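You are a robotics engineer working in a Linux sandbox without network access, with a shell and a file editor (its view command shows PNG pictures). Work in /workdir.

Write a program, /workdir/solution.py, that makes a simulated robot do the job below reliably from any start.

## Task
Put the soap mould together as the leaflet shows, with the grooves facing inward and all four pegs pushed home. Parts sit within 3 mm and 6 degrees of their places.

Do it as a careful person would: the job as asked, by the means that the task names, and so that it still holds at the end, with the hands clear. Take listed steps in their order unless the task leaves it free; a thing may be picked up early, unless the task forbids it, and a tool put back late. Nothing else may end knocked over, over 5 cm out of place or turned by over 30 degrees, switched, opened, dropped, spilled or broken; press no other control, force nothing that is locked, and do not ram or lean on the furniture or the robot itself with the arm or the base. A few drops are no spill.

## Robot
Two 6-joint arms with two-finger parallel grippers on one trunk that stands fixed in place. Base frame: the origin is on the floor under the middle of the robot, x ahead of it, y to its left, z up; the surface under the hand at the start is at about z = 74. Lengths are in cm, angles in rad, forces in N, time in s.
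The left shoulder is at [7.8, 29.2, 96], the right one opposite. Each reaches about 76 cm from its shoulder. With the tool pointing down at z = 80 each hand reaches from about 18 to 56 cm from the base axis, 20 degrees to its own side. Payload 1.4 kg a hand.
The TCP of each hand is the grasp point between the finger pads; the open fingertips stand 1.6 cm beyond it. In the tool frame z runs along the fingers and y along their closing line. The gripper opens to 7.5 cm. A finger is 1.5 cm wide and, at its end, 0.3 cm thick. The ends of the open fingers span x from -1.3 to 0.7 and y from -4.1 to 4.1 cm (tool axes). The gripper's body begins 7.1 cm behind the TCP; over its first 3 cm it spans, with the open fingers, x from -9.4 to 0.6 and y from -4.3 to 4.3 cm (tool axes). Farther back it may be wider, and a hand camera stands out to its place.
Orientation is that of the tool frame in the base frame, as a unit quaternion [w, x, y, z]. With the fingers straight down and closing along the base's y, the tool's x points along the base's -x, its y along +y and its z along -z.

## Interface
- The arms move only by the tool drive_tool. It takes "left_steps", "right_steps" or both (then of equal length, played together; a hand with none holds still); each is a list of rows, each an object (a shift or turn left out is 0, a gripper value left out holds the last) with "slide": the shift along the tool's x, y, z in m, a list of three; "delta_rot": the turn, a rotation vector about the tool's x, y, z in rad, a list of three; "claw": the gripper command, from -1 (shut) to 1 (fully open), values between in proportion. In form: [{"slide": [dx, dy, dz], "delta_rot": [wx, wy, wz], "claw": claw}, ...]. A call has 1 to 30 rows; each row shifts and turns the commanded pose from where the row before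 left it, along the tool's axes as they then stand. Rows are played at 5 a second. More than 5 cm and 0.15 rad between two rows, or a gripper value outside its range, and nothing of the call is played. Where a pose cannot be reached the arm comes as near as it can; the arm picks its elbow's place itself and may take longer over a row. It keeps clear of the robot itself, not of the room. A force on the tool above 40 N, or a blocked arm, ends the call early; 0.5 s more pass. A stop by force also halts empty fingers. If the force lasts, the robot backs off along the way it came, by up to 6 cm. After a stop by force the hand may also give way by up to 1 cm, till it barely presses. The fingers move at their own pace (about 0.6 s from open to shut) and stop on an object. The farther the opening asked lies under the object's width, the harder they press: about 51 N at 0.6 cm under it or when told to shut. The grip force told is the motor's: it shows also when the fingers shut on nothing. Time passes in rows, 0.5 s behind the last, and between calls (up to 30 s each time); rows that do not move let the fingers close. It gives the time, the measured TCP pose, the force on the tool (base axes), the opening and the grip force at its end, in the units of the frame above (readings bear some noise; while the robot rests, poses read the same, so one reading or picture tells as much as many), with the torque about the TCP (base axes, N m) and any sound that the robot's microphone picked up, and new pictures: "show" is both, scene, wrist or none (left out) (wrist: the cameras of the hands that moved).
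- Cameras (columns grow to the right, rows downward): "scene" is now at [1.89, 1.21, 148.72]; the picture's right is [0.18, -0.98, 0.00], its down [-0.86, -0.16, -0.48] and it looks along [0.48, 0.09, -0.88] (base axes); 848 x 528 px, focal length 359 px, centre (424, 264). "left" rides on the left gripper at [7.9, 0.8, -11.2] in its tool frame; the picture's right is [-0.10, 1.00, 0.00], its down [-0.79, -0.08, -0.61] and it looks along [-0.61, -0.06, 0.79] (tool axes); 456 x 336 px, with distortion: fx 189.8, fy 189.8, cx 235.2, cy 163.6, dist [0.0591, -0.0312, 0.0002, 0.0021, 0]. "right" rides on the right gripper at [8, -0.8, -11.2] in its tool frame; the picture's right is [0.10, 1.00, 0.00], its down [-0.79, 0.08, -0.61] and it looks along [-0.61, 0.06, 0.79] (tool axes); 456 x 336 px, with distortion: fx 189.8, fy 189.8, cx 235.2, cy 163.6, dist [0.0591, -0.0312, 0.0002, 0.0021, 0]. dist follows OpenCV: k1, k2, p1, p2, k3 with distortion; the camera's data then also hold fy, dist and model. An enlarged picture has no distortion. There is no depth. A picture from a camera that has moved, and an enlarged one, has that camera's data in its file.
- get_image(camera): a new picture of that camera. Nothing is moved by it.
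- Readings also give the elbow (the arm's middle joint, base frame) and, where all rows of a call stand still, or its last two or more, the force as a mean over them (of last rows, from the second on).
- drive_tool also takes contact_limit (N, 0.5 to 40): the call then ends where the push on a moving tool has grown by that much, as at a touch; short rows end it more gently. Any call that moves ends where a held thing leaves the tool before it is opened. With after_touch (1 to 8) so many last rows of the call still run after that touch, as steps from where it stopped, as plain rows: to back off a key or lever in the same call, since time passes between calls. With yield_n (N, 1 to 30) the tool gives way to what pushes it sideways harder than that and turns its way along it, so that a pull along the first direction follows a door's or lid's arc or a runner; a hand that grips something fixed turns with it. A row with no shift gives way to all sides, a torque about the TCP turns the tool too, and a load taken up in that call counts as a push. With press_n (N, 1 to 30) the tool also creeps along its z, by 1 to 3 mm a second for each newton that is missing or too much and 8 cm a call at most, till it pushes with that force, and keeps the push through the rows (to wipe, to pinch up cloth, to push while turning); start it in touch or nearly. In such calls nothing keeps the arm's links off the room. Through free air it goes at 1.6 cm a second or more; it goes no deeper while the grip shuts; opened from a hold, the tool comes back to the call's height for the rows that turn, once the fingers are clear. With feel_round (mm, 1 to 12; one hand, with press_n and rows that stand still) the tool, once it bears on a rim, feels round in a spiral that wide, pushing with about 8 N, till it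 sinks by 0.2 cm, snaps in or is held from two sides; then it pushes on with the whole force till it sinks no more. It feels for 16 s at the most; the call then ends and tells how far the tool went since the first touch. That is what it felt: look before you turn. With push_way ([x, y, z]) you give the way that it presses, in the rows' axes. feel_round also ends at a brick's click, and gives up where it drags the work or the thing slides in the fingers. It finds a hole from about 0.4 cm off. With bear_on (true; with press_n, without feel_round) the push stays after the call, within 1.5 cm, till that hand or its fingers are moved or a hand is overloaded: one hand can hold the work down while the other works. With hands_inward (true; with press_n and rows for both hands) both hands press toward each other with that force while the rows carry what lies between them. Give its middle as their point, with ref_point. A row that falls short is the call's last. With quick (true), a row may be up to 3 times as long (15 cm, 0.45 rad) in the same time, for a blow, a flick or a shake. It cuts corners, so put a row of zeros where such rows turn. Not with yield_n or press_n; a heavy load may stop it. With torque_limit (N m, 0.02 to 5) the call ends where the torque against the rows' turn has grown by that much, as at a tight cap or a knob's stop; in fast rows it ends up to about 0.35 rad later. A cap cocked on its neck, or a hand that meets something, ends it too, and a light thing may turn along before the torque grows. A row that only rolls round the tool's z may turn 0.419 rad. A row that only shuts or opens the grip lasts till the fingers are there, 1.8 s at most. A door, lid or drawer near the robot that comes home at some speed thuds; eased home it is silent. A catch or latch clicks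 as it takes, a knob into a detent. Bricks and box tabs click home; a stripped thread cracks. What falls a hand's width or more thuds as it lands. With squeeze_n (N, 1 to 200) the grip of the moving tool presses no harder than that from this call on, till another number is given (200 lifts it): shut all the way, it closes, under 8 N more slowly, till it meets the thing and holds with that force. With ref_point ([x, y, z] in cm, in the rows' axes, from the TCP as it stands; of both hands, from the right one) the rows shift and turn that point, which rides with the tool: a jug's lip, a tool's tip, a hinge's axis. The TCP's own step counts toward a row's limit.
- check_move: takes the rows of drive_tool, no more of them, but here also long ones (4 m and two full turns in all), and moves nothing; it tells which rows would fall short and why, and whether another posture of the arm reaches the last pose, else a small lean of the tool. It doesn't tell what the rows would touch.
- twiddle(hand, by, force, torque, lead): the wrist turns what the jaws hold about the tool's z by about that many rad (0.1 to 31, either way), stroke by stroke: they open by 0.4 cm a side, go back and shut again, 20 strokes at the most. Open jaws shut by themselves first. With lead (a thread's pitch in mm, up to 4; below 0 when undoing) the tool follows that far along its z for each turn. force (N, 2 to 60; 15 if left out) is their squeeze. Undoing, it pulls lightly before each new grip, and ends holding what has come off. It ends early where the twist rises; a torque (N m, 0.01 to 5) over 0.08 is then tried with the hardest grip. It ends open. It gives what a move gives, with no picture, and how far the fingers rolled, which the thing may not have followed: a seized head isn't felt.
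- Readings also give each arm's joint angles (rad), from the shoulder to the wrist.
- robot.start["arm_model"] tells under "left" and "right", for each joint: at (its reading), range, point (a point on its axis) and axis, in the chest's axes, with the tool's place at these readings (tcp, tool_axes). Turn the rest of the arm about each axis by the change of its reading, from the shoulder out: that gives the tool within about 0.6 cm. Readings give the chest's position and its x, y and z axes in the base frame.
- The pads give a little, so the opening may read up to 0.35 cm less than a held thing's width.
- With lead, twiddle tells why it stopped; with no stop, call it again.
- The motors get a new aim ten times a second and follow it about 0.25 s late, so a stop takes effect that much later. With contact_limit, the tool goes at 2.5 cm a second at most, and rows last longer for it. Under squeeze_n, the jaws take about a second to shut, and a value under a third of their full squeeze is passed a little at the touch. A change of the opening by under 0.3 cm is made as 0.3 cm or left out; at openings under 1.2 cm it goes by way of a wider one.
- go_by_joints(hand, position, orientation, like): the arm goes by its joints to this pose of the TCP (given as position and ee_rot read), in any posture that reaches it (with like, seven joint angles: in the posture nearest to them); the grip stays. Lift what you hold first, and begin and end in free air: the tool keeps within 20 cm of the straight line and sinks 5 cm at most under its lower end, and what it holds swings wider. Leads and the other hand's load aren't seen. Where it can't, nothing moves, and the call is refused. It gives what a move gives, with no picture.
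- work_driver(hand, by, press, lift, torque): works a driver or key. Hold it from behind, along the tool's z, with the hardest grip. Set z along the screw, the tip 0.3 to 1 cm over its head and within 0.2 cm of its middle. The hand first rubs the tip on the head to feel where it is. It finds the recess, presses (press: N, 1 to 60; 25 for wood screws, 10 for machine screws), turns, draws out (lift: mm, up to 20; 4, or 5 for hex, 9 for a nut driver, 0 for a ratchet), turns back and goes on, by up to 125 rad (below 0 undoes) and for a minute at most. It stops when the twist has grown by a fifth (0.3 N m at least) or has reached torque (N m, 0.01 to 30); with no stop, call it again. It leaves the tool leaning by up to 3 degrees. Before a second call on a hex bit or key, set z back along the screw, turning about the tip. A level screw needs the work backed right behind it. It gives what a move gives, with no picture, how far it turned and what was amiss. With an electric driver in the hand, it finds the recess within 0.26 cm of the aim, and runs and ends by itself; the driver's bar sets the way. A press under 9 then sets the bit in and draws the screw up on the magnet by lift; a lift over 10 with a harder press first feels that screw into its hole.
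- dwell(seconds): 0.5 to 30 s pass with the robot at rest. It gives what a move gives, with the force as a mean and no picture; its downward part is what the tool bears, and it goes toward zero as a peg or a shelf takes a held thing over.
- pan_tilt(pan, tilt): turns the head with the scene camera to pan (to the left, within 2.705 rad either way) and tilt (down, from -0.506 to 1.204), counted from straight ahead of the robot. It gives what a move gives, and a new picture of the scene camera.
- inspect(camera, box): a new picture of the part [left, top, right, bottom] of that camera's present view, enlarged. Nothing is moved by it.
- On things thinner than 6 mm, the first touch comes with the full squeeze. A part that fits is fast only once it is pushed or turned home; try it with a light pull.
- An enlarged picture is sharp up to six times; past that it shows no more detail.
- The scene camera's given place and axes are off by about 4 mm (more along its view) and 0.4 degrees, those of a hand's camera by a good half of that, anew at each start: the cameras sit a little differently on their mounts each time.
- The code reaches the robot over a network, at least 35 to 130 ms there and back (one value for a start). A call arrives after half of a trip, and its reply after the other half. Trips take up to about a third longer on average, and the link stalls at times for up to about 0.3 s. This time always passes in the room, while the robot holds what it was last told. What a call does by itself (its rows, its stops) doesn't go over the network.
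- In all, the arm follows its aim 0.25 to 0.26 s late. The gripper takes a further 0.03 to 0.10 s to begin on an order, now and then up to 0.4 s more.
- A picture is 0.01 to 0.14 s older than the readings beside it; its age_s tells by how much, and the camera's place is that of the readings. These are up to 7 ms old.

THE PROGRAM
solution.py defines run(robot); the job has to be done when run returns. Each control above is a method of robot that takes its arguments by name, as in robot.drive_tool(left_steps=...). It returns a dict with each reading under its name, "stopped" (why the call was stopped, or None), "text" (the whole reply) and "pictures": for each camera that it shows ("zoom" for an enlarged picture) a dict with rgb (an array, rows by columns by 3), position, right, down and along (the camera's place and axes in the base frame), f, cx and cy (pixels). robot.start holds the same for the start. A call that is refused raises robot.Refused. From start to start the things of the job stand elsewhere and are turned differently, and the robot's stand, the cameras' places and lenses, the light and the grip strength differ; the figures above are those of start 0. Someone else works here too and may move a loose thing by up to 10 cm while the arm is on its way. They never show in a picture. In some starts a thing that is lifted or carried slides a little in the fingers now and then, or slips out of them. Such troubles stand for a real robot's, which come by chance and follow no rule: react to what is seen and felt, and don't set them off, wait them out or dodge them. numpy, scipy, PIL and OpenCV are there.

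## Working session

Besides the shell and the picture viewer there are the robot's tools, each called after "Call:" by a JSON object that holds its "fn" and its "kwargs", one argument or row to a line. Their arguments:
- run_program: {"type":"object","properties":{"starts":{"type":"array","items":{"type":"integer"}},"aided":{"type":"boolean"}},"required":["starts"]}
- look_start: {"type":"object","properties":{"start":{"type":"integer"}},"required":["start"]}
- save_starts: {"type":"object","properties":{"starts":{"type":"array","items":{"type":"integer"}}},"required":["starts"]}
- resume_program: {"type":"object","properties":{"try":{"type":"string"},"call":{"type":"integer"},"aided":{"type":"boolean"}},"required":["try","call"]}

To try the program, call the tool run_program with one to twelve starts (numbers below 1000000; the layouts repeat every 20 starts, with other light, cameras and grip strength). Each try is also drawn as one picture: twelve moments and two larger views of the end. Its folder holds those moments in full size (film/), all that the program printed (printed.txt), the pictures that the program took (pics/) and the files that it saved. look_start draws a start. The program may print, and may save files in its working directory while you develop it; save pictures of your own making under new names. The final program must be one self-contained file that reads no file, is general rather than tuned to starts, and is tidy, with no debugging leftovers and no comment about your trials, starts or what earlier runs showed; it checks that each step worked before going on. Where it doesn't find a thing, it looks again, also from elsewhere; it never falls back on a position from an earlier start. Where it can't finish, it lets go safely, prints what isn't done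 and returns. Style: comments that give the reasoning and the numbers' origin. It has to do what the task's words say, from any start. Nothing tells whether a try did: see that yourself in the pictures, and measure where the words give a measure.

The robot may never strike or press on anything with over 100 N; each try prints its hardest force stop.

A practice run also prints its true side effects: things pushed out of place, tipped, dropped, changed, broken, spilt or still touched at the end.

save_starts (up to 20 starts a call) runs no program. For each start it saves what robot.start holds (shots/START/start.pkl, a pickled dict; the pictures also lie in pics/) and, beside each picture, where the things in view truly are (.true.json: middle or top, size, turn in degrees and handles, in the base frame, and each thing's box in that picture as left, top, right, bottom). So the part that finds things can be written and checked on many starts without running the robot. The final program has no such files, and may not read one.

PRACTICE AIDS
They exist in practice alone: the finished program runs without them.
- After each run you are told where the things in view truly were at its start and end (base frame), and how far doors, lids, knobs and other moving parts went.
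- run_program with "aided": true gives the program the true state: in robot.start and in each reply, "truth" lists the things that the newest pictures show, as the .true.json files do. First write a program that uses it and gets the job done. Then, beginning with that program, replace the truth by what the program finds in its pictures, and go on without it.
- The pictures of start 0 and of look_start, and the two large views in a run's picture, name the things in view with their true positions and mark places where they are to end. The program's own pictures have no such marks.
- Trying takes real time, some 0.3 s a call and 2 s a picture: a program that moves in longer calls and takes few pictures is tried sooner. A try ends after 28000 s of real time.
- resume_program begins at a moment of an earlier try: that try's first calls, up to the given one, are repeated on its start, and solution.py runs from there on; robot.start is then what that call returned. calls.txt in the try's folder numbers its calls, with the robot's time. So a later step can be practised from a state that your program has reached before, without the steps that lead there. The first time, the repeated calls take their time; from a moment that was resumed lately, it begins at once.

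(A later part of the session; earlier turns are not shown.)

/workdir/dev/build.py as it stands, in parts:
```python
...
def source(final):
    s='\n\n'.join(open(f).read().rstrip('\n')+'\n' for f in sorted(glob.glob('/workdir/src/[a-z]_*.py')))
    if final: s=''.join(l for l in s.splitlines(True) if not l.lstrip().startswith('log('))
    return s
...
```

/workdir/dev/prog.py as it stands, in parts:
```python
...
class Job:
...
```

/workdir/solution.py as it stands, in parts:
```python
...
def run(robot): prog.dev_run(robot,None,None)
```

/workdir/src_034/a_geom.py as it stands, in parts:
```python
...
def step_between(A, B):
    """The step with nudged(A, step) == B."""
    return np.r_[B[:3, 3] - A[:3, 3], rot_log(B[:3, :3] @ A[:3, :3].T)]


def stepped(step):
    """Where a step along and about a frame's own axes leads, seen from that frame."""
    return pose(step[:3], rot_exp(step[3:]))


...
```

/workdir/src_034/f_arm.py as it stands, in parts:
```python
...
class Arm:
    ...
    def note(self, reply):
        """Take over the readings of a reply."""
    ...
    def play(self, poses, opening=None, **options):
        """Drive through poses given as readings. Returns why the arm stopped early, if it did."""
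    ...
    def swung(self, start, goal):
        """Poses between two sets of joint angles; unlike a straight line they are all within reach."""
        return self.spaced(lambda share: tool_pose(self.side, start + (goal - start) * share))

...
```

```bash
cd /workdir && cat src/f_arm.py; grep -n "TROUBLE\|HOP\|HANDOVER\|FETCH\|SET DOWN\|search side\|DROP\|truth" runs/034_start4014/log.txt | cut -c1-190 | head -70
```

```text
# ---------------------------------------------------------------------------
# One arm. Its readings come from the motors and are some degrees off, so it
# learns their faults from the cameras and takes its goals as true poses.
# ---------------------------------------------------------------------------

class Trouble(Exception):
    """A step did not go as planned."""


FULL_OPENING = 7.5


def camera_pose(picture):
    u, _, v = np.linalg.svd(np.c_[picture["right"], picture["down"], picture["along"]])
    return pose(picture["position"], u @ v)


class Kinematics:
    """Where a hand truly is at given joint readings. The faults are the zeros of the six joints, the shoulder's
    place as the head camera sees it, and the hand's place on the wrist; they explain all but SCATTER."""

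    SPREAD = np.r_[np.array([1, 1, 1, 2.5, 2, 2]) * DEG, doubt_of(0.7, 0.6), doubt_of(0.15, 0.3)]
    SCATTER = doubt_of(0.1, 0.25)

    def __init__(self, side):
        self.side, self.root = side, pose(ARM_ROOT[side])
        self.faults, self.knowledge = np.zeros(18), np.diag(self.SPREAD**-2.0)
        self.rest = np.eye(4)       # what the faults left unexplained at the last look

    def _ends(self, faults):
        return self.root @ stepped(faults[6:12]) @ inv(self.root), stepped(faults[12:]) @ self.rest

    def pose_at(self, q, change=0):
        faults = self.faults + change
        before, after = self._ends(faults)
        return before @ tool_pose(self.side, q + faults[:6]) @ after

    def joints_for(self, T):
        """The joint readings at which the hand truly has the pose T; T may be an array of poses."""
        before, after = self._ends(self.faults)
        return joints_for(self.side, inv(before) @ T @ inv(after)) - self.faults[:6]

    @property
    def ranges(self):
        """The lowest and highest joint readings. The joints' ends bind both the readings and the true angles."""
        return JOINT_LOW - np.minimum(self.faults[:6], 0), JOINT_HIGH - np.maximum(self.faults[:6], 0)

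    def margin(self, *poses, least_bend=0.2):
        """How near a joint comes to its end in these poses, each of which may be an array of them. The nearly
        straight elbow counts as an end."""
        q, (low, high) = self.joints_for(np.array(poses)), self.ranges
        room = np.minimum(q - low, high - q)
        room[..., 2] = np.minimum(0.5 * (q[..., 2] - FOREARM_BEND - least_bend), room[..., 2])
        return room.min((0, -1))

    def _slopes(self, q):
        T = self.pose_at(q)
        return np.array([own_step(T, self.pose_at(q, change)) for change in 1e-3 * np.eye(18)]).T / 1e-3

    def doubt(self, q):
        J = self._slopes(q)
        return np.sqrt(np.diag(J @ np.linalg.solve(self.knowledge, J.T)))

    def learn(self, q, T, weight):
        """A step of a Kalman filter; the more surprising the measured pose T is, the less it counts."""
        self.rest = np.eye(4)
        J, miss = self._slopes(q), own_step(self.pose_at(q), T)
        surprise = miss @ np.linalg.solve(J @ np.linalg.solve(self.knowledge, J.T) + np.diag(self.SCATTER**2), miss)
        gain = J.T / self.SCATTER**2 * weight / (1 + surprise / 20)
        self.knowledge += gain @ J
        self.faults += np.linalg.solve(self.knowledge, gain @ miss)
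        self.rest = inv(self.pose_at(q)) @ T


class Arm:
    ROW_CM, ROW_RAD = 3.5, 0.13     # a little under the limits of drive_tool

    def __init__(self, robot, side):
        self.robot, self.side = robot, side
        self.sign = 1 if side == "left" else -1
        self.resting = np.array([self.sign * 1.35, 0.1, 1.7, 1.3, 0, 0])    # swung out of the head camera's view
        self.hand = Node(side + " hand", np.eye(4), PALM)
        self.fingers = [Node("finger", np.eye(4), FINGERS[s], self.hand) for s in BOTH]
        self.grasp = Node("grasp", np.eye(4), parent=self.hand)     # a load rides on this point between the pads
        self.links = [Node("link", np.eye(4), shape) for shape in (UPPER_LINK, FOREARM_LINK, WRIST)]
        self.model, self.unseen = Kinematics(side), 100.0
        self.load = self.grip = self.reading = None
        self.note(robot.start)
        self.start_afresh()
        self.picture = robot.start["pictures"][side]
        self.mount = inv(self.reading) @ camera_pose(self.picture)
        self.camera = Node(side + " camera", self.mount, parent=self.hand)
        self.table, self.acquainted = None, False

    @property
    def body(self):
        return [self.hand] + self.fingers + self.links

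    @property
    def lost_load(self):
        """The soft pads make the opening read up to 0.35 cm less than the width of what they hold."""
        return self.load is not None and self.gap < self.grip.width - min(0.45, 0.6 * self.grip.width)

    def note(self, reply):
        """Take over the readings of a reply."""
        w, x, y, z = reply[self.side + "_ee_rot"]
        reading = pose(reply[self.side + "_position"], Rotation.from_quat([x, y, z, w]).as_matrix())
        if self.reading is not None:
            self.unseen += np.dot(apart(self.reading, reading), [1, 20])
        self.reading, self.joints = reading, joints_for(self.side, reading)
        self.gap, self.force = reply[self.side + "_finger_gap"], np.array(reply[self.side + "_ft_force"])
        self.hand.local = self.model.pose_at(self.joints)
        for s, node in zip(BOTH, self.fingers):
            node.local = pose([0, s * self.gap / 2, 0])
        for node, frame in zip(self.links, arm_frames(self.side, self.joints)):
            node.local = frame

    def seen(self):
        """The hand's frame has just been measured. Looks close together tell little that is new."""
        self.model.learn(self.joints, self.hand.pose, min(self.unseen / 30, 1) ** 2 * self.acquainted)
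        self.unseen = 0.0

    def doubt(self):
        """How far the hand may lie from where it is believed; this grows as it moves unseen."""
        return doubt_of(0.12, 0.4) + min(self.unseen / 60, 1) * (doubt_of(0.1, 0.2) + self.model.doubt(self.joints))

    def play(self, poses, opening=None, **options):
        """Drive through poses given as readings. Returns why the arm stopped early, if it did."""
        for first in range(0, len(poses), 30):
            rows = []
            for T in poses[first:first + 30]:
                step = own_step(self.aim, T)
                rows.append({"slide": (step[:3] / 100).tolist(), "delta_rot": step[3:].tolist()})
                if opening is not None:
                    rows[-1]["claw"] = float(np.clip(2 * opening / FULL_OPENING - 1, -1, 1))
                self.aim = T
            reply = self.robot.drive_tool(**{self.side + "_steps": rows}, **options)
            self.note(reply)
            stopped = reply["stopped"] or next((line for line in reply if "out of reach" in line), None)
            if stopped:
                # The robot then commands the pose at which it stands.
                self.start_afresh()
                return stopped
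        return None

    def start_afresh(self):
        self.aim, self.trim = self.reading, np.zeros(6)

    def spaced(self, along, row_cm=ROW_CM):
        """Poses along a curve from 0 to 1, starting and ending gently, as few as the row limits allow."""
        count = 1
        while True:
            share = np.linspace(0, 1, count + 1)
            poses = [along(s) for s in (share + share**2 * (3 - 2 * share)) / 2]
            worst = (np.array([apart(a, b) for a, b in zip(poses, poses[1:])]) / [row_cm, self.ROW_RAD]).max()
            if worst <= 1:
                return poses[1:]
            count = max(count + 1, int(count * worst))

    def straight(self, start, goal, row_cm=ROW_CM):
        step = step_between(start, goal)
        return self.spaced(lambda share: nudged(start, step * share), row_cm)

    def swung(self, start, goal):
        """Poses between two sets of joint angles; unlike a straight line they are all within reach."""
        return self.spaced(lambda share: tool_pose(self.side, start + (goal - start) * share))

    def command_for(self, T):
        return nudged(tool_pose(self.side, self.model.joints_for(T)), self.trim)

    def move(self, *goals, row_cm=1.0, **options):
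        """Move in straight lines through true poses."""
        poses = [self.aim]
        for goal in goals:
            poses += self.straight(poses[-1], self.command_for(goal), row_cm)
        return self.play(poses[1:], **options)

    def learn_sag(self):
        """Call with the hand free. Each move ends some 0.5 mm off at random, so only a part of the lag is lasting."""
        lag = step_between(self.reading, self.aim)
        if np.linalg.norm(lag[:3]) < 0.7:
            self.trim += 0.35 * (lag - self.trim)

    def set_opening(self, opening):
        return self.play([self.aim] * 2, opening)
7:  68 search side board 1 0.52 False [47.32 46.13 73.43] -179.98 0.34
8:  70 search side board 2 0.41 False [45.98 41.54 73.46] -179.84 0.34
114: 402    truth ([48.2, 62.1, 74.6], -7.0, 0) mine [47.61 61.33 74.65]
117: 415 HOP end board 1 left at 0, heading 180, pitch 15 -> a free place at (36, 24) 8.04 2
132: 475 DROP end board 1 10 21 [39.20 1.37 86.14] -26.96
134: 478 TROUBLE the end board 1 is no longer in the left hand 
142: 524    truth ([39.5, 0.1, 75.6], -82.0, 79) mine [38.87 -0.78 75.61]
145: 525 HOP end board 1 right at -5, heading 255, pitch 50 -> a free place at (57, -33) 24.29 3
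167: 642 HOP end board 1 right at -2, heading 180, pitch 30 -> a free place at (33, 21) 8.93 2
193: 771 HOP end board 1 left at 0, heading 0, pitch 10 -> end board at (13, 0) 4.00 1
221: 903 HOP end board 2 right at -5, heading 90, pitch 30 -> a free place at (48, -36) 15.05 2
235: 965 DROP end board 2 12 24 [58.81 -18.16 85.25] 67.89
236: 969 TROUBLE the end board 2 is no longer in the right hand 
243:1020    truth ([61.7, -24.4, 74.9], 42.0, 90) mine [61.06 -25.24 74.93]
247:1055 FETCH end board 2 right flat at -10, heading 160, pitch 40 [-9.60 0.74 3.09] [0.00 1.00 0.00] 7.66
257:1087 HANDOVER end board 2 0.30 right flat at -10, heading 160, pitch 40 -> at 0, heading 0, pitch 30 0.00 0.98 [47.00 12.00 92.00] 135.00 0.00
272:1213 HOP end board 2 left at 0, heading 0, pitch 30 -> a free place at (39, 18) 8.38 2
286:1269 HOP end board 2 left at 0, heading 180, pitch 5 -> end board at (-13, 0) 4.11 1
322:1430 HOP side board 1 left at 0, heading 0, pitch 10 -> side board at (0, -8) 4.01 1
333:1470 DROP side board 1 8 23 [48.36 44.85 85.12] 173.91
335:1475 TROUBLE the side board 1 is no longer in the left hand 
342:1534 search side board 1 0.58 True [49.57 45.49 74.79] -172.39 90.58
343:1534    truth ([49.9, 48.8, 74.7], 8.0, 90) mine [49.24 47.97 74.76]
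348:1574 HANDOVER side board 1 0.30 left flat at -14, heading 0, pitch 30 -> at 0, heading 180, pitch 25 0.00 7.89 [41.00 -12.00 92.00] 30.00 15.00
362:1624 TROUBLE the side board 1 is no longer in the left hand 
369:1672 search side board 1 0.57 True [51.61 45.68 74.78] -171.24 90.50
370:1672    truth ([51.9, 49.0, 74.7], 9.0, 90) mine [51.23 48.15 74.75]
375:1703 HOP side board 2 left at 0, heading 0, pitch 10 -> side board at (0, -8) 4.00 1
386:1742 DROP side board 2 11 23 [48.53 37.75 85.61] 156.02
388:1745 TROUBLE the side board 2 is no longer in the left hand 
395:1797 search side board 2 0.60 True [49.16 37.70 75.95] 161.87 89.89
396:1797    truth ([50.5, 40.8, 76.1], -18.0, 90) mine [49.94 40.08 75.96]
401:1831 HANDOVER side board 2 0.30 left flat at -4, heading 0, pitch 15 -> at 2, heading 180, pitch 25 0.00 1.05 [35.00 -12.00 92.00] 30.00 30.00
430:1960 HOP side board 2 right at 2, heading 180, pitch 25 -> a free place at (48, -6) 8.77 2
444:2003 HOP side board 2 left at 0, heading 180, pitch 25 -> side board at (0, -8) 4.46 1
472:2110 HANDOVER side board 1 -0.10 left flat at -14, heading 0, pitch 40 -> at -2, heading 180, pitch 25 0.00 6.46 [41.00 -12.00 92.00] 30.00 15.00
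488:2163 TROUBLE something holds the left hand back 
491:2180 TROUBLE something holds the left hand back 
494:2183 TROUBLE something holds the left hand back 
501:2204 HANDOVER side board 1 0.30 left flat at -14, heading 0, pitch 40 -> at -2, heading 180, pitch 30 0.00 0.89 [41.00 -12.00 92.00] 30.00 15.00
503:2224 TROUBLE something holds the left hand back 
506:2239 TROUBLE something holds the left hand back 
509:2240 TROUBLE something holds the left hand back 
512:2242 TROUBLE the left arm stopped: left hand out of reach, approached as far as the arm can 
515:2243 TROUBLE the left arm stopped: left hand out of reach, approached as far as the arm can 
518:2244 TROUBLE the left arm stopped: left hand out of reach, approached as far as the arm can 
519:2245 SET DOWN side board 1 None
```

```bash
cd /workdir && sed -n '470,530p' runs/034_start4014/log.txt | cut -c1-210; grep -n -B3 -A3 "holds the" runs/034_start5018/log.txt | cut -c1-190 | head -40
```

```text
2104 let go side board 2 [-0.08 -0.06 -0.00 |-0.5 -0.1  0.1]
2104 STATE 547 open ['side board at (0, 8)'] 1
2110 HANDOVER side board 1 -0.10 left flat at -14, heading 0, pitch 40 -> at -2, heading 180, pitch 25 0.00 6.46 [41.00 -12.00 92.00] 30.00 15.00
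2118    move l 19 open 6.1 gap 6.05 by [16.65 32.87 3.70] lag [-0.09  0.14  0.17 | 0.1 -0.1  0.2] F [-2, 0, 0] 
2121    look 106 l un 62 sup 0.70 0.52 low 0.36 hand [ 0.23  0.36  0.05 |-0.2  0.1  0.0] side board 1 [ 0.01  0.01 -0.02 |-0.3  0.0 -0.0] 0.63
2123    move l 4 gap 6.05 by [0.42 -0.55 -8.18] lag [-0.08  0.21  0.15 | 0.3 -0.1  0.1] F [0, 0, 1] 
2126    look 107 l un 8 sup 0.61 0.51 low 0.39 hand [-0.03 -0.04 -0.10 | 0.1 -0.0 -0.1] side board 1 [ 0.06  0.08 -0.04 |-0.1  0.0  0.1] 0.64
2129    move l 4 gap 6.05 by [1.34 0.01 -2.91] lag [-0.04 -0.02  0.10 | 0.1 -0.2 -0.2] F [-3, -2, 2] 
2132    look 108 l un 3 sup 0.64 0.50 low 0.39 hand [ 0.03  0.04  0.00 |-0.0  0.1 -0.1] side board 1 [ 0.03  0.04 -0.02 |-0.1  0.0  0.1] 0.62
2132    move l 1 gap 6.05 by [0.04 -0.04 -0.05] lag [-0.04  0.04  0.05 |-0.1 -0.1 -0.1] F [-2, 0, 0] 
2135    look 109 l un 0 sup 0.65 0.50 low 0.39 hand [ 0.00  0.00  0.01 |-0.0  0.1 -0.0] side board 1 [-0.00  0.00 -0.00 | 0.0  0.0  0.0] 0.62
2136    move l 1 gap 6.05 by [0.01 -0.02 -0.14] lag [ 0.01  0.11  0.15 |-0.0 -0.4 -0.2] F [-3, -1, 1] 
2139    look 110 l un 0 sup 0.65 0.50 low 0.39 hand [ 0.01 -0.07  0.01 |-0.0  0.0  0.0] side board 1 [ 0.01  0.01 -0.00 |-0.0  0.0  0.0] 0.62
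2141    move l 2 open 0.0 gap 4.90 by [-0.01 -0.11 -0.15] lag [ 0.11  0.17  0.15 | 0.2 -0.4 -0.1] F [-2, 0, 0] 
2142    move l 2 gap 4.90 by [0.05 -0.10 0.82] lag [-0.11  0.06 -0.26 |-0.1  0.2 -0.1] F [-3, -1, -1] 
2157    move l 44 gap 4.90 by [-35.73 -68.63 18.27] lag [-0.00  0.19 -0.96 | 1.8  2.0  0.4] F [-1, 1, 0] 
2161    look 111 l un 148 sup 0.52 0.51 0.57 low 0.56 hand [-0.09 -0.26 -0.12 | 0.4 -0.2  0.2] grasp [-0.02  0.03  0.05 |-0.4  0.2  0.0] 0.56
2163    move l 1 gap 4.90 by [0.20 -0.40 1.26] lag [-0.08  0.20 -1.03 | 1.8  2.0  0.4] F [-1, 1, -3] 
2163 TROUBLE something holds the left hand back 
2163 STATE 570 open ['side board at (0, 8)'] 1
2180    move l 46 gap 4.97 by [-17.98 73.20 4.16] lag [ 0.20  2.17 -2.18 | 3.6 -2.1 -9.3] F [-4, 2, -2] 
2180 TROUBLE something holds the left hand back 
2180 STATE 572 open ['side board at (0, 8)'] 1
2183    move l 3 gap 5.18 by [-0.20 -2.17 2.18] lag [-0.24  1.14 -0.04 | 1.8  0.4 -3.0] F [-6, 8, -2] 
2183 TROUBLE something holds the left hand back 
2183 STATE 573 open ['side board at (0, 8)'] 1
2184    move l 2 gap 5.28 by [0.24 -1.14 0.04] lag [-0.06  0.60  0.15 | 1.1  0.2 -1.6] F [-6, 8, -2] 
2201 examined end board 1 0.47 658 -0.04 [ 0.03 -0.03 -0.04 |-0.2  0.0  0.0]
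2201 examined end board 2 0.58 496 -0.02 [-0.02  0.02 -0.03 | 0.0 -0.0 -0.1]
2201 examined side board 2 0.40 1053 0.03 [-0.09 -0.03 -0.01 |-0.2 -0.0  0.0]
2201 STATE 584 open ['side board at (0, 8)'] 1
2204 HANDOVER side board 1 0.30 left flat at -14, heading 0, pitch 40 -> at -2, heading 180, pitch 30 0.00 0.89 [41.00 -12.00 92.00] 30.00 15.00
2224    move l 46 gap 4.90 by [18.05 -73.92 -3.38] lag [15.63  2.65  8.75 |-5.9  2.5 12.3] F [2, -2, -1] 
2224 TROUBLE something holds the left hand back 
2224 STATE 586 open ['side board at (0, 8)'] 1
2239    move l 43 gap 4.97 by [-33.62 70.67 -5.52] lag [ 0.74  4.71 -2.02 |10.3 -2.8 -9.0] F [-2, 8, -2] 
2239 TROUBLE something holds the left hand back 
2239 STATE 588 open ['side board at (0, 8)'] 1
2240    move l 3 gap 5.21 by [-0.74 -4.71 2.02] lag [ 1.27  3.73 -0.24 | 7.7 -2.9 -2.7] F [0, 16, 0] 
2240 TROUBLE something holds the left hand back 
2240 STATE 589 open ['side board at (0, 8)'] 1
2242    move l 3 gap 5.28 by [-1.27 -3.73 0.24] lag [ 1.14  2.68 -0.22 | 6.2 -2.8 -1.3] F [0, 18, 1] left hand out of reach, approached as far as the arm can
2242 TROUBLE the left arm stopped: left hand out of reach, approached as far as the arm can 
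2242 STATE 590 open ['side board at (0, 8)'] 1
2243    move l 2 gap 5.25 by [-1.14 -2.68 0.22] lag [ 1.13  2.54 -0.22 | 6.3 -2.3 -1.1] F [0, 17, 1] left hand out of reach, approached as far as the arm can
2243 TROUBLE the left arm stopped: left hand out of reach, approached as far as the arm can 
2243 STATE 591 open ['side board at (0, 8)'] 1
2244    move l 2 gap 5.25 by [-1.13 -2.54 0.22] lag [ 1.14  2.55 -0.35 | 6.3 -2.2 -1.0] F [0, 21, 2] left hand out of reach, approached as far as the arm can
2244 TROUBLE the left arm stopped: left hand out of reach, approached as far as the arm can 
2245 SET DOWN side board 1 None
2248    move l 9 gap 3.88 by [14.71 7.53 -10.71] lag [-8.82 -8.94  1.50 |-26.3 17.6 -10.5] F [1, 0, -1] stopped in row 9 (left hand): the arm was blocked; the commanded pose is now the measured one
2251    SOUND heard thud, thud
2251    move l 6 gap 0.00 by [-7.03 -1.14 9.56] lag [ 0.18 -0.51 -0.40 |-0.2 -1.1  2.4] F [0, 0, -1] 
2251 END 594
373-1448 STATE 439 open ['peg at (-13, -9)'] 4
374-1451 HANDOVER peg 2 -0.10 right flat at -1, heading 180, pitch 40 -> at 0, heading 0, pitch 10 15.00 4.01 [35.00 -12.00 92.00] 75.00 60.00
375-1460    move r 28 open 2.0 gap 2.01 by [46.50 28.56 -12.73] lag [ 1.07  0.47  0.31 | 0.7 -2.7 -0.2] F [2, 1, 0] 
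376:1460 TROUBLE something holds the right hand back 
377-1460 STATE 440 open ['peg at (-13, -9)'] 4
378-1468    move r 28 gap 2.01 by [-47.38 -29.24 12.31] lag [-0.64 -0.05  2.15 |-0.7  2.8 -0.3] F [0, 2, -1] 
379:1468 TROUBLE something holds the right hand back 
380-1468 STATE 441 open ['peg at (-13, -9)'] 4
381-1471    move r 2 gap 2.01 by [0.64 0.05 -2.15] lag [ 0.01 -0.08  0.01 |-0.2  0.1 -0.1] F [0, 0, -1] 
382-1492 examined end board 1 0.46 542 0.09 [ 0.01 -0.05  0.07 |-0.1 -0.2  0.1]
--
405-1549 STATE 473 open ['peg at (-13, -9)'] 4
406-1551    move r 2 open 2.0 gap 2.01 by [-0.13 0.03 -0.02] lag [-0.07 -0.04  0.07 |-0.3  0.1  0.0] F [0, 0, -1] 
407-1557    move r 24 gap 2.01 by [-45.97 -23.56 4.09] lag [-0.75  0.07  2.11 |-0.5  2.7 -0.1] F [1, -2, 1] 
408:1557 TROUBLE something holds the right hand back 
409-1557 STATE 475 open ['peg at (-13, -9)'] 4
410-1559    move r 2 gap 2.01 by [0.75 -0.07 -2.11] lag [ 0.06  0.02  0.02 |-0.1 -0.3  0.1] F [0, -1, 0] 
411-1571 fallen 0 45/0.95/0.90/74.7/87 44/0.96/0.90/74.8/87 10/0.42/0.53/74.9/92 0/0.33/0.33/77.7/1
```

```bash
cd /workdir && cat src/h_plan.py
```

```text
# ---------------------------------------------------------------------------
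# Planning: which arm takes a part with which grip, and where the part is set
# down on the way if no one grip serves at both ends.
# ---------------------------------------------------------------------------

SAFE_Z = TABLE_Z + 11.2     # hands travel above this; the pegs of the finished mould end 9.2 cm above the table
TRUNK_X, TRUNK_TOP = 17.8, 86.6     # check_move holds a hand back at 16.4 and 86.2, as read; readings may be 2 cm off


class Grip:
    """The hand's pose in a part's frame. `point` of the part comes to lie at `pad` of the tool; `room` is left
    between the part and each open finger. The hand comes from above when the part is turned by `lying`."""

    def __init__(self, point, heading, pitch, width, cost, room=0.7, pad=(-0.3, 0, 0.6), rough=False, lying=None):
        self.flat, self.attitude = lying is not None, np.eye(3) if lying is None else lying
        R = self.attitude.T @ downward(heading, pitch * DEG)
        self.pose, self.point, self.pad = pose(point - R @ pad, R), np.array(point), pad
        # Met askew, a part takes up more of the opening, by its own width and by the fingers' 1.7 cm.
        self.skew = wrap(2 * heading) / 2 * self.flat
        self.width, self.span = width, width / np.cos(self.skew) + 1.7 * abs(np.tan(self.skew))
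        self.opening, self.rough = self.span + 2 * room, rough
        self.name = f"{'flat ' * self.flat}at {point[0]:.0f}, heading {heading / DEG:.0f}, pitch {pitch}"
        # At a pitch of 10 degrees the wrist is right above the fingertips, and a push bends it least.
        self.cost = cost + ((pitch - 10) / 25) ** 2

    def shut_to(self, gap):
        """The hand's pose with the fingers shut. A part met askew turns toward the pads, and their gap tells how far."""
        turn = self.skew * np.interp(gap, [self.width, self.span + 0.01], [1, 0])
        return pose(self.point, rot_exp(-turn * self.attitude[2])) @ pose(-self.point) @ self.pose


def backed_off(T, share=1.0):
    """Where an open hand waits before it takes the pose T: its tips are then a centimetre above the part."""
    up_between_fingers = UP - T[..., :3, 1] * T[..., 2, 1, None]
    return shifted(T, share * (up_between_fingers * 1.2 - T[..., :3, 2] * 2.0))


def tips_below_pad(pitch):
    """How far the lowest corner of the fingertips lies below a grip's usual pad point."""
    return np.cos(pitch * DEG) + max(0.97 * np.sin(pitch * DEG), -0.09 * np.sin(pitch * DEG))


def hand_shapes(T, opening):
    return [(T, PALM)] + [(T @ pose([0, s * opening / 2, 0]), FINGERS[s]) for s in BOTH]


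def gap_between(these, those):
    """Least distance between two lists of (pose, shape)."""
    return min(b.gap(apply(inv(B) @ A, a.points)).min()
               for one, other in ((these, those), (those, these)) for A, a in one for B, b in other)


@functools.lru_cache
def grips_for(kind):
    pitches = range(-20, 46, 5)
    if kind == "peg":
        # When a peg is home, the side board's top is at 5.0 of its height; the fingertips stay 0.55 cm above that.
        return [Grip([0, 0, 5.55 + tips_below_pad(pitch)], 0, pitch, 1.6, 0, room=1.0) for pitch in range(0, 51, 5)]
    (_, _, _), (_, half, top) = SHAPES[kind].bounds
    top, span = {"end board": (5.58, 4), "short divider": (5, 1.2), "long divider": (5, 6)}.get(kind, (top, 10))
    grips = []
    for heading in [0, np.pi] if kind in GROOVES else [0]:
        for x, pitch in itertools.product(np.linspace(-span, span, 5 if span < 5 else 11), pitches):
            # A batten is so low that the fingertips have to be kept 0.25 cm above its underside.
            grips.append(Grip([x, 0, max(top - 0.9, tips_below_pad(pitch) + 0.25)], heading, pitch, 2 * half,
                              (x / 4) ** 2, room=1.2 if "divider" in kind else 0.7))
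    if kind == "end board":
        # A dowel can be taken from any side, and so at full stretch. That is only to bring the board nearer.
        for s, heading, pitch in itertools.product(BOTH, np.arange(0, 360, 15) * DEG, (30, 40, 45, 50)):
            grips.append(Grip([s * DOWEL_Y, 0, 6.45], heading, pitch, 0.84, 6, pad=(0.1, 0, 1.15), rough=True))
    return grips


# Where a lying part offers two parallel faces to the pads: place along it, and their heights in the upright part.
FLAT_SPOTS = {
    "end board": [(x, 0, 5.58) for x in (-2.5, 0, 2.5)] + [(s * 9.6, 2.1, TENON_TOP) for s in BOTH],
    "side board": [(x, 0, 5) for x in range(-14, 15, 2)],
    "long divider": [(x, 0, 5) for x in (-9.8, -4.9, 0, 4.9, 9.8)],
    "short divider": [(x, 0, 5) for x in (-6, -4.5, 0, 4.5, 6)],
    "batten": [(x, 0, 1.3) for x in range(-12, 13, 3)],
}


@functools.lru_cache
def flat_grips_for(kind, skew, roll):
    """Grips on a part that lies on its side, off square by so many degrees about the upright and about its length."""
    shape, roll, grips = SHAPES[kind], roll * DEG, []
    half = shape.bounds[1, 1]
    if kind == "peg":
        # Its axis lies 0.6 cm above the table, and the fingertips have to reach past that. The head is the last
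        # choice, as it is what the other hand needs.
        spots = [([0, 0, z], width, -0.45, (z - 2.5) ** 2, rot_x(roll) @ rot_y(np.pi / 2))
                 for z, width in ((2, 0.85), (3.2, 0.85), (6.4, 1.6))]
    else:
        # The fingertips keep 0.25 cm above the underside if the higher one then still covers 0.35 cm of the edge.
        spots = [([x, 0, (low + high) / 2], high - low, min(0.25 - half, half - 0.35 - abs(roll) * (high - low) / 2),
                  (x / 5) ** 2, rot_x(roll + face * np.pi / 2)) for face in BOTH for x, low, high in FLAT_SPOTS[kind]]
    for (middle, width, tips, cost, lying), heading, pitch in itertools.product(spots, (0, 180), (-30, -15, 0, 15, 30, 40, 50)):
        grips.append(Grip(middle + lying[2] * (tips + tips_below_pad(pitch)), (heading + skew) * DEG, pitch, width,
                          cost + (pitch / 30 / min(2 * half, width)) ** 2, 0.55, rough=bool(skew or roll), lying=lying))
    return [grip for grip in grips if grip.opening < FULL_OPENING
            and gap_between(hand_shapes(grip.pose, grip.span + 0.5), [(np.eye(4), shape)]) > 0.1]


class Obstacles:
    """Things that a hand or its load must keep clear of; with `built`, also the mould as it will stand."""

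    def __init__(self, world, without=(), built=False):
        self.world = world
        if built:
            without = list(without) + [part for part in world.parts if part.kind != "batten"]
        self.things = [(inv((thing.seat or thing).pose), thing.shape) for thing in world.things() if thing not in without]
        if built:
            self.things += [(inv(seat.nominal), SHAPES[seat.kind]) for step in world.steps[:-1] for seat in step]
        self.points = np.vstack([apply(np.linalg.inv(T), shape.points) for T, shape in self.things])

    def gap(self, points):
        """Least distance of the points from the things and the table."""
        least = points[:, 2].min() - TABLE_Z
        for T, shape in self.things:
            own = apply(T, points)
            near = own[((own > shape.bounds[0] - 2) & (own < shape.bounds[1] + 2)).all(1)]
            least = shape.gap(near).min(initial=least)
        return least

    def room_for_hand(self, T, opening):
        """Clearance of a hand, the space between its fingers included. The rough palm needs 0.5 cm more."""
        own = apply(inv(T), self.points)
        own = own[(abs(own[:, 1]) < 7) & (own[:, 2] < 3) & (abs(own[:, 0]) < 12)]
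        folded = np.c_[own[:, 0], np.maximum(abs(own[:, 1]) - opening / 2, 0.14), own[:, 2]]
        tips = FINGERS[1].vertices + [0, opening / 2, 0]
        tips, palm = apply(T, np.vstack([tips, tips * [1, -1, 1]])), apply(T, PALM.vertices)
        outline = np.vstack([tips, palm])
        from_other = self.world.charted(self.world.from_other, outline[outline[:, 2] < TABLE_Z + 20]).min(initial=9)
        from_trunk = (palm[:, ::2] - [TRUNK_X, TRUNK_TOP]).max(1).min()
        return min(FINGERS[1].gap(folded).min(initial=9), PALM.gap(own[own[:, 2] < -3]).min(initial=9) - 0.5,
                   self.gap(tips), self.gap(palm) - 0.5, from_other - 0.5, from_trunk)

    def lets_in(self, T, opening, margin):
        """Whether a hand can come down to T. Heights are known better than places, so it is tried a little higher."""
        return all(self.room_for_hand(at, opening) > margin
                   for at in (shifted(T, UP * max(margin - 0.05, 0)), backed_off(T, 0.5), backed_off(T)))

    def room_for_part(self, T, shape):
        own = apply(inv(T), self.points)
        near = own[((own > shape.bounds[0] - 2) & (own < shape.bounds[1] + 2)).all(1)]
        return min(shape.gap(near).min(initial=9), self.gap(apply(T, shape.points)))

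    def lets_lie(self, T, shape):
        """Whether a shape in the pose T would be clear of all but what it lies on."""
        from_other = self.world.charted(self.world.from_other, apply(T, shape.vertices))
        return self.room_for_part(shifted(T, UP * 0.5), shape) > 0 and from_other.min() > 0

    def bears(self, T, shape):
        """Whether a shape would stay in the pose T: it can't sink, whichever end it dips."""
        middle, across = apply(T, shape.bounds.mean(0)), unit(np.cross(UP, T[:3, 0]))
        sunk = [pose(middle - UP * 0.5, rot_exp(across * s * 0.15)) @ pose(-middle) @ T for s in BOTH]
        return all(self.room_for_part(place, shape) < 0 for place in sunk)

    def rests(self, T, shape, eye):
        """T moved along the line of sight from eye: down to the table, and up to wherever the shape comes clear."""
        sight = eye - apply(T, shape.bounds.mean(0))
        sight /= sight[2]
        lowest = shifted(T, sight * (TABLE_Z - apply(T, shape.vertices)[:, 2].min()))
        places = np.array([shifted(lowest, sight * rise) for rise in np.arange(0, 9.5, 0.25)])
        clear = np.array([self.room_for_part(place, shape) > -0.1 for place in places])
        return places[np.r_[not clear[1:5].any() or clear[0], clear[1:] & ~clear[:-1]]]


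def spare_seats(world, part):
    """Free places where a part stands safely for a while. Dividers and pegs need a slot or a hole."""
    if part.kind in CUES:
        return free_places(world, part)
    return [seat for seat in world.slots + sum(world.steps, [])
            if seat.kind == part.kind and seat.part is None and seat.parent.found]


def free_places(world, part):
    """Places with room for a part on the table; an end board may also stand on the middle of the base."""
    low, high = part.shape.bounds
    line = np.outer(np.linspace(low[0], high[0], 15), [1, 0, 0])
    others = np.vstack([apply(thing.pose, thing.shape.points) for thing in world.things()
                        if thing not in (part, world.base)])
    tree, to_base, seats = cKDTree(others[:, :2]), inv(world.base.pose), []
    for x, y, yaw in itertools.product(range(24, 62, 3), range(-45, 66, 3), np.arange(0, 360, 30) * DEG):
        T = pose([x, y, TABLE_Z], rot_z(yaw))
        points = apply(T, line)
        on_base = abs(apply(to_base, points))[:, :2]
        if part.kind == "end board" and (on_base[2:-2] < [END_X - 2.5, 8]).all():
            T[2, 3] += BASE_TOP
        elif (on_base < [16.5 + 2.5, 11.5 + 2.5]).all(1).any() or world.charted(world.from_edge, points).min() < 2.5:
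            continue
        if world.charted(world.from_other, points).min() > 4 and tree.query(points[:, :2])[0].min() > 3:
            seats.append(Seat(f"a free place at ({x}, {y})", part.kind, None, T))
            # A board that topples may slide on for some 10 cm.
            seats[-1].risk = max(10 - world.charted(world.from_edge, points).min(), 0) / 3
    return seats


def strain(margin):
    """The cost of a pose whose joints are this far from their ends."""
    return np.where(margin > 0.03, (np.maximum(0.35 - margin, 0) / 0.17) ** 2, np.inf)


Hop = collections.namedtuple("Hop", "part arm grip start seat turn cost")


class Planner:
    """Finds the cheapest way for a part into a seat. Costs stand for awkwardness: grips off the middle, a leaning
    hand, joints near their ends, and every setting down, the more so near the table's edge."""

    HOP_COST = 4.0

    def __init__(self, world, part, goal, margin=0.4, built=False):
        self.world, self.part, self.margin = world, part, margin
        self.obstacles = Obstacles(world, [part], built)
        held = [(arm, arm.grip) for arm in world.arms if arm.load is part]
        self.holds = held + [(arm, grip) for arm in world.arms for grip in grips_for(part.kind)]
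        here = part.seat or Seat("its place", part.kind, None, part.pose)
        self.seats, self.costs, self.checked = [], np.zeros((0, len(part.turns), len(self.holds))), set()
        self._add([here, goal])
        if held:
            self.start_with(0)

    def start_with(self, hold):
        """The part is already in this hold, so the first hop has to do with it."""
        self.costs[0] = np.inf
        self.costs[0, 0, hold] = 0
        self.checked.add((0, 0, hold))

    def _add(self, seats):
        turns = np.array([pose(R=rot_z(turn)) for turn in self.part.turns])
        places = np.array([seat.pose for seat in seats])
        drawn = np.array([T[:3, :3] @ seat.approach for T, seat in zip(places, seats)]) * 1.1
        costs, risks = np.zeros((len(seats), len(turns), len(self.holds))), np.array([[seat.risk] for seat in seats])
        for k, (arm, grip) in enumerate(self.holds):
            hands = places[:, None] @ turns @ grip.pose
            margin = arm.model.margin(hands, shifted(hands, drawn[:, None]), backed_off(hands))
            costs[..., k] = strain(margin) + risks + grip.cost / 2 + self.part.mishaps[arm, grip.name]
            costs[[grip.flat or grip.rough and seat.depth > 0 for seat in seats], :, k] = np.inf
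        self.seats, self.costs = self.seats + seats, np.concatenate([self.costs, costs])

    def _clear(self, seat, turn, hold):
        grip, seat = self.holds[hold][1], self.seats[seat]
        T = seat.pose @ pose(R=rot_z(self.part.turns[turn])) @ grip.pose
        if PALM.gap(apply(inv(grip.pose), self.part.shape.points)).min() < 0.8:
            return False
        return self.obstacles.lets_in(T, grip.opening, self.margin)

    def _cheapest(self):
        """Cost and stops (seat, turn, hold) of the cheapest route from the first seat to the second."""
        turn, cost = self.costs.argmin(1), self.costs.min(1)
        reached = np.where(np.arange(len(cost)) == 0, 0.0, np.inf)
        routes, best = [[]] * len(cost), (np.inf, [])
        for _ in range(3):
            taken = reached[:, None] + cost
            source = taken.argmin(0)
            brought = taken.min(0) + cost + self.HOP_COST
            hold, reached = brought.argmin(1), brought.min(1)
            routes = [routes[source[h]] + [(source[h], turn[source[h], h], h), (s, turn[s, h], h)]
                      for s, h in enumerate(hold)]
            best = min(best, (reached[1], routes[1]), key=lambda found: found[0])
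        return best

    def _solve(self):
        while True:
            total, stops = self._cheapest()
            if total == np.inf:
                return total, []
            blocked = [stop for stop in stops if stop not in self.checked and not self._clear(*stop)]
            if not blocked:
                return total, stops
            self.checked.update(set(stops) - set(blocked))
            self.costs[tuple(np.transpose(blocked))] = np.inf

    def route(self, relays=True):
        """The hops of the best route, each with the cost of the whole; none if there is no way."""
        total, stops = self._solve()
        if relays and total > 2.5 * self.HOP_COST and len(self.seats) == 2:
            spare = [seat for seat in spare_seats(self.world, self.part) if seat is not self.seats[1]]
            if spare:
                self._add(spare)
                total, stops = self._solve()
        return [Hop(self.part, *self.holds[hold], self.part.turns[first], self.seats[seat], self.part.turns[last], total)
                for (_, first, hold), (seat, last, _) in zip(stops[::2], stops[1::2])]


def flat_picks(part, arm, obstacles, margin, skew=0, roll=0):
    """The best few hops by which an arm can pick up a lying part."""
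    hops = []
    for grip in flat_grips_for(part.kind, skew, roll):
        T = part.pose @ grip.pose
        cost = strain(arm.model.margin(T, backed_off(T))) + grip.cost / 2 + part.mishaps[arm, grip.name]
        if cost < np.inf and obstacles.lets_in(T, grip.opening, margin):
            if not skew or obstacles.lets_lie(T @ inv(grip.shut_to(0)), part.shape):
                hops.append(Hop(part, arm, grip, 0, None, 0, cost))
    return sorted(hops, key=lambda hop: hop.cost)[:12]


def any_pick(world, part):
    """A hop that gets hold of a lying part at all, as squarely as may be; None if there is none."""
    obstacles = Obstacles(world, [part])
    hops = [hop._replace(cost=hop.cost + (skew / 10) ** 2 + (roll / 6) ** 2) for arm in world.arms
            for skew, roll in itertools.product((0, -20, 20, -40, 40), (0, -14, 14))
            for hop in flat_picks(part, arm, obstacles, 0.0, skew, roll)]
    return min(hops, key=lambda hop: hop.cost, default=None)


class Handover:
    """No one grip both picks a lying part up and stands it on its edge. So one hand takes it across its height and
    holds it out, upright or leaning, and the other takes it from there by its top."""

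    WAIT = 3.5          # the empty hand comes and leaves by a pose backed off this many times as far as usual

    def __init__(self, world, part, goal, margin):
        self.world, self.part, self.margin = world, part, margin
        lean = rot_y if part.kind == "peg" else rot_x
        self.places = np.array([pose([x, y, TABLE_Z + z], rot_z(yaw * DEG) @ lean(tilt * DEG)) for x, y, z, yaw, tilt
                                in itertools.product((35, 41, 47), (-12, 0, 12), (18, 24), range(0, 360, 15), range(-60, 61, 15))])
        self.planner = Planner(world, part, goal, margin)
        self.give = self.take = self.place = None

    def _strain(self, arm, hands):
        return strain(arm.model.margin(hands, backed_off(hands, self.WAIT)))

    def _picks(self, arm):
        if self.world.holder(self.part):
            return [Hop(self.part, arm, arm.grip, 0, None, 0, 0.0)] * (arm.load is self.part)
        return flat_picks(self.part, arm, self.planner.obstacles, self.margin)

    def _options(self):
        """Pairs of holds that meet at some place, with their cost and that of each place."""
        for giver, taker in itertools.permutations(self.world.arms):
            gives = [(hop.cost + self._strain(giver, self.places @ hop.grip.pose), hop) for hop in self._picks(giver)]
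            for hold, (arm, grip) in enumerate(self.planner.holds):
                if gives and arm is taker and not grip.rough and grip.cost < 4:
                    for turn in self.part.turns:
                        taking = self._strain(taker, self.places @ pose(R=rot_z(turn)) @ grip.pose)
                        taking += grip.cost + self.part.mishaps[arm, grip.name]
                        for giving, give in gives:
                            best = np.argpartition(giving + taking, range(6))[:6]
                            yield (giving + taking)[best[0]], give, hold, turn, best

    def _passes(self, hop, place, others):
        """Whether a hand keeps clear of the others, and of the table, on its way between a grip and its rest."""
        T = place @ pose(R=rot_z(hop.start)) @ hop.grip.pose
        model, opening = hop.arm.model, hop.grip.opening
        waiting = model.joints_for(backed_off(T, self.WAIT))
        near = [backed_off(T, share) for share in (0, 1, 2)]
        far = [model.pose_at(q) for q in np.linspace(waiting, hop.arm.resting, 14)]
        return (model.margin(backed_off(T, self.WAIT)) > 0.03
                and all((apply(at, PALM.vertices).min(0) > [TRUNK_X, -99, SAFE_Z + 1]).all() for at in (T, far[0]))
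                and all(gap_between(hand_shapes(at, opening), others[1:]) > 1.0 for at in near)
                and all(gap_between(hand_shapes(at, opening), others) > 2.5 for at in far))

    def plan(self):
        """Choose both grips and the meeting place. Returns whether there is a way."""
        usable = functools.lru_cache(lambda hold: self.planner.start_with(hold) or bool(self.planner.route()))
        for cost, give, hold, turn, places in sorted(self._options(), key=lambda option: option[0])[:1500]:
            take = Hop(self.part, *self.planner.holds[hold], turn, None, 0, cost)

            def shapes(hop, place):
                return [(place, self.part.shape)] + hand_shapes(place @ pose(R=rot_z(hop.start)) @ hop.grip.pose, hop.grip.opening)

            if cost < np.inf and gap_between(shapes(give, np.eye(4))[1:], shapes(take, np.eye(4))[1:]) > 1.0 and usable(hold):
                for place in self.places[places]:
                    if self._passes(give, place, shapes(take, place)) and self._passes(take, place, shapes(give, place)):
                        self.give, self.take, self.place = give, take, place
                        return True
        return False


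class Pull:
    """Draws a low thing nearer that is out of a grip's reach: the open fingers, which reach farther when they lean
    outward, go down behind its long side and come back. The hand is at `along` of that side. Rolled by a quarter
    turn and shut, it guides the thing less well, but reaches 3 cm farther and keeps its camera off the table."""

    BEHIND = 0.9        # between the fingers and the thing when they go down
    TIP_HEIGHT = 0.45

    def __init__(self, thing, arm, along, pitch, roll):
        self.thing, self.arm, self.along, self.pitch, self.roll = thing, arm, along, pitch * DEG, roll
        self.opening, self.distance = 0.0 if roll else FULL_OPENING, 0.0
        self.side = np.sign(apply(inv(thing.pose), ARM_ROOT[arm.side])[1])

    @property
    def way(self):
        return self.thing.pose[:3, 1] * self.side

    def hand(self, drawn=0.0):
        """The hand's pose when the fingers have come this far beyond their first touch."""
        _, half, height = self.thing.shape.bounds[1]
        R = downward(np.arctan2(self.way[1], self.way[0]), self.pitch) @ rot_z(self.roll * np.pi / 2)
        corner = [0.14, -0.45 * self.roll] if self.roll else [FINGER_FRONT, 0]
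        behind = half + (height - self.TIP_HEIGHT) * np.tan(self.pitch) - drawn
        tip = apply(self.thing.pose, [self.along, -self.side * behind, self.TIP_HEIGHT])
        return pose(tip - R @ [*corner, FINGER_SECTIONS[0][0]], R)

    def outcome(self, drawn):
        """Where the thing slides to. Pulled off its middle it also turns, against friction that acts on average a
        quarter of its length from the middle."""
        lever = np.sign(self.along) * max(abs(self.along) - self.opening / 2, 0)
        spread = (self.thing.shape.bounds[1, 0] / 2) ** 2
        T = self.thing.pose
        return nudged(T, np.r_[self.way * spread, 0, 0, self.side * lever] * drawn / (spread + lever**2))

    def extend(self, world, most):
        """Find how far the thing can be drawn. Returns that distance."""
        for_hand, for_thing = Obstacles(world), Obstacles(world, world.group(self.thing))
        start = self.hand(-self.BEHIND)
        if self.arm.model.margin(start, shifted(start, UP * 3)) < 0.06 or for_hand.room_for_hand(start, self.opening) < 0.25:
            return 0.0
        for drawn in np.arange(1, most + 0.1, 0.5):
            hand, T = self.hand(drawn), shifted(self.outcome(drawn), UP)
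            if self.arm.model.margin(hand) < 0.06 or for_thing.room_for_hand(hand, self.opening) < 0.25 \
                    or for_thing.room_for_part(T, self.thing.shape) < 0.7 \
                    or world.charted(world.from_edge, apply(T, self.thing.shape.vertices)).min() < 1:
                break
            self.distance = drawn
        return self.distance


def pulls_for(world, thing, most):
    """For each arm, place along the thing and roll, the most upright pull that is worth while."""
    places, rolls = ([0], [0]) if thing is world.base else ([-12, -9, -6, 0, 6, 9, 12], [0, -1, 1])
    found = []
    for arm, along, roll in itertools.product(world.arms, places, rolls):
        pulls = (Pull(thing, arm, along, pitch, roll) for pitch in range(15, 56, 5))
        found += itertools.islice((pull for pull in pulls if pull.extend(world, most) >= 2), 1)
    return found
```

```bash
cd /workdir && sed -n '75,162p' src/a_geom.py; sed -n '78,104p' src/c_parts.py; cat dev/build.py; grep -l go_by_joints -r dev runs/00*/calls.txt 2>/dev/null
```

```text
def stepped(step):
    """Where a step along and about a frame's own axes leads, seen from that frame."""
    return pose(step[:3], rot_exp(step[3:]))


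def own_step(A, B):
    """The step with A @ stepped(step) == B."""
    return step_between(np.eye(4), inv(A) @ B)


def doubt_of(cm, deg):
    """Spreads along and about a frame's own axes; each argument is one number or three."""
    return np.r_[np.broadcast_to(cm, 3), np.broadcast_to(deg, 3) * DEG]


def apart(A, B):
    """Distance and angle between two poses."""
    step = step_between(A, B)
    return np.linalg.norm(step[:3]), np.linalg.norm(step[3:])


def yaw_of(T):
    return np.arctan2(T[1, 0], T[0, 0])


def tilt_of(T):
    return np.arccos(np.clip(T[2, 2], -1, 1))


def wrap(a):
    return (a + np.pi) % (2 * np.pi) - np.pi


def unit(v):
    v = np.asarray(v, float)
    return v / np.maximum(np.linalg.norm(v, axis=-1, keepdims=True), 1e-12)


# ---------------------------------------------------------------------------
# Arm kinematics. The link lengths are those of the robot's arm_model. Joints
# here are (heading, shoulder, elbow, wrist pitch, wrist side, roll), counted
# the same way for both arms.
# ---------------------------------------------------------------------------

ARM_ROOT = {"left": np.array([6.0, 30.0, 96.0]), "right": np.array([6.0, -30.0, 96.0])}
SHOULDER_OUT, UPPER_ARM, WRIST_LINK = 2.0, 26.4, 7.4
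FOREARM, FOREARM_BEND = np.hypot(24.5, 6.0), np.arctan2(6.0, 24.5)
WRIST_TO_TCP = np.array([4.4, 0.0, 16.63])
JOINT_LOW = np.array([-2.583, -1.535, FOREARM_BEND, -1.535, -1.535, -2.059])
JOINT_HIGH = np.array([2.583, 2.059, 3.054, 1.535, 1.535, 2.059])


def arm_frames(side, q):
    """Frames of the upper arm, forearm, wrist link and TCP."""
    heading = rot_z(q[0])
    upper = pose(ARM_ROOT[side] + heading[:, 0] * SHOULDER_OUT, heading @ rot_y(q[1]))
    fore = upper @ pose([0, 0, UPPER_ARM], rot_y(q[2] - FOREARM_BEND))
    wrist = fore @ pose([0, 0, FOREARM], rot_y(q[3] + FOREARM_BEND))
    tool = wrist @ pose([0, 0, WRIST_LINK], rot_x(q[4]) @ rot_z(q[5])) @ pose(WRIST_TO_TCP)
    return upper, fore, wrist, tool


def tool_pose(side, q):
    return arm_frames(side, q)[3]


def joints_for(side, T):
    """Elbow-up joint angles for one TCP pose or an array of them; beyond its length the arm is stretched out."""
    R = T[..., :3, :3]
    x, y, z = np.moveaxis(T[..., :3, 3] - R @ WRIST_TO_TCP - ARM_ROOT[side], -1, 0)
    heading = np.arctan2(y, x)
    c, s = np.cos(heading)[..., None], np.sin(heading)[..., None]
    ahead, across = c * R[..., 0, :] + s * R[..., 1, :], c * R[..., 1, :] - s * R[..., 0, :]
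    aside = -np.arcsin(np.clip(across[..., 2], -1, 1))
    pitch = np.arctan2(ahead[..., 2], R[..., 2, 2]) % (2 * np.pi)
    roll = np.arctan2(across[..., 0], across[..., 1])
    out = np.hypot(x, y) - SHOULDER_OUT - WRIST_LINK * np.sin(pitch)
    up = z - WRIST_LINK * np.cos(pitch)
    bend = np.arccos(np.clip((out**2 + up**2 - UPPER_ARM**2 - FOREARM**2) / (2 * UPPER_ARM * FOREARM), -1, 1))
    shoulder = np.arctan2(out, up) - np.arctan2(FOREARM * np.sin(bend), UPPER_ARM + FOREARM * np.cos(bend))
    elbow = bend + FOREARM_BEND
    return np.stack([heading, shoulder, elbow, pitch - shoulder - elbow, aside, roll], -1)


def downward(heading, pitch):
    """Tool axes with x toward heading and the fingers down; pitch swings the fingertips away from x."""
    return rot_z(heading) @ rot_x(np.pi) @ rot_y(-pitch)
    """One finger, with its pad in the plane y = 0 and its back toward side * y."""
    shape = Shape(ROBOT)
    cuts = [corners(box(back, FINGER_FRONT, 0, side * thick, z, z)) for z, back, thick in FINGER_SECTIONS]
    for a, b in zip(cuts, cuts[1:]):
        shape.hull(np.vstack([a, b]))
    # Its outline as the hand's camera sees it: down the outer front edge, round the tip, up the pad's back edge.
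    near_tip = FINGER_SECTIONS[:4]
    outline = np.array([(FINGER_FRONT, side * thick, z) for z, _, thick in near_tip[::-1]]
                       + [(FINGER_FRONT, 0, near_tip[0][0])] + [(back, 0, z) for z, back, _ in near_tip])
    shape.edges.extend(np.stack([outline[:-1], outline[1:]], 1))
    return shape.done()


def link(*boxes):
    shape = Shape(ROBOT)
    for b in boxes:
        shape.blocks([b])
    return shape


FINGERS = {side: finger(side) for side in BOTH}
PALM = link(box(-9.4, 0.7, -4.3, 4.3, -9.2, -6.3), box(7, 9.9, -2.1, 2.1, -13.2, -10.2),
            box(-2, 8, -1.5, 1.5, -12.7, -11.4), box(-9.4, -6, -2, 2, -11.5, -9)
            ).hull(np.vstack([ring(-4.4, 0, -9, 3.1, 8), ring(-4.4, 0, -17, 3.1, 8)])).done()
WRIST = link(box(-4, 4, -4.2, 4.2, -3.8, 10.5), box(-9.5, -4, -3.4, 3.4, 2, 11)).done()
FOREARM_LINK = link(box(-4.5, 4.5, -3.8, 3.8, 4, FOREARM), box(-6, 5, -5.5, 5.5, -4.5, 7)).done()
UPPER_LINK = link(box(-4, 4, -5, 5, -4, UPPER_ARM)).done()
import glob,re,sys
def source(final):
    s='\n\n'.join(open(f).read().rstrip('\n')+'\n' for f in sorted(glob.glob('/workdir/src/[a-z]_*.py')))
    if final: s=''.join(l for l in s.splitlines(True) if not l.lstrip().startswith('log('))
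    return s
if __name__=='__main__':
    a=sys.argv[1:]+[None,None]
    if a[0]=='final': open('/workdir/solution.py','w').write(source(True))
    else:
        # usage: build.py [state file|-] [stop at kind]; the program text is embedded so that later edits do not affect queued tries
        text=source(False)+'\n'+open('/workdir/dev/viz.py').read().split('def campose')[0]+open('/workdir/dev/hooks.py').read()
        open('/workdir/dev/prog.py','w').write(text)
        open('/workdir/solution.py','w').write("import sys,types\nprog=sys.modules['prog']=types.ModuleType('prog')\nexec(compile(%r,'/workdir/dev/prog.py','exec'),prog.__dict__)\ndef run(robot): prog.dev_run(robot,%r,%r)\n"%(text,None if a[0]=='-' else a[0],a[1]))
```

```bash
cd /workdir && python - <<'E'
import sys; sys.path.insert(0,'dev'); import build
s=build.source(True).replace('def run(robot):\n    Job(robot).run()','''def run(robot):
    np.set_printoptions(precision=2,suppress=True)
    job=Job(robot); w=job.world; a=w.arms[1]
    def lag(t): print(t,a.reading[:3,3],step_between(a.aim,a.reading)*[1,1,1,57,57,57],a.joints)
    def sync(T,**k):
        x,y,z,ww=Rotation.from_matrix(T[:3,:3]).as_quat()
        try:
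            r=robot.go_by_joints(hand=a.side,position=T[:3,3].tolist(),orientation=[ww,x,y,z],**k); a.note(r); a.aim=T; print(r['text'][:150].replace("\\n",";"),r['stopped'],r['t'])
        except robot.Refused as e: print('refused',e)
    q=np.array([0.2,0.3,1.5,1.2,0,0.3])
    a.play(a.swung(a.joints,q),3); lag('moved')
    sync(a.reading); lag('sync')
    sync(a.reading,like=list(robot.dwell(seconds=0.5)['right_joint angles'])); lag('sync like')
    a.play(a.swung(a.joints,a.resting)); lag('rest')
    a.aim=a.aim@stepped(np.array([1,0,0,0.05,0,0])); a.play(a.swung(a.joints,q)); lag('desynced')
    sync(a.reading); lag('sync')
    a.play(a.swung(a.joints,a.resting)); lag('rest')
    for q in ([0.2,1.0,0.36,1.3,0,0.3],[0.2,0.7,0.7,1.53,0,2.05]):
        a.play(a.swung(a.joints,np.array(q))); lag('limit')
        sync(a.reading); lag('sync')
        a.play(a.swung(a.joints,a.resting)); lag('rest')
''')
open('solution.py','w').write(s)
E
```

```text
(no output)
```

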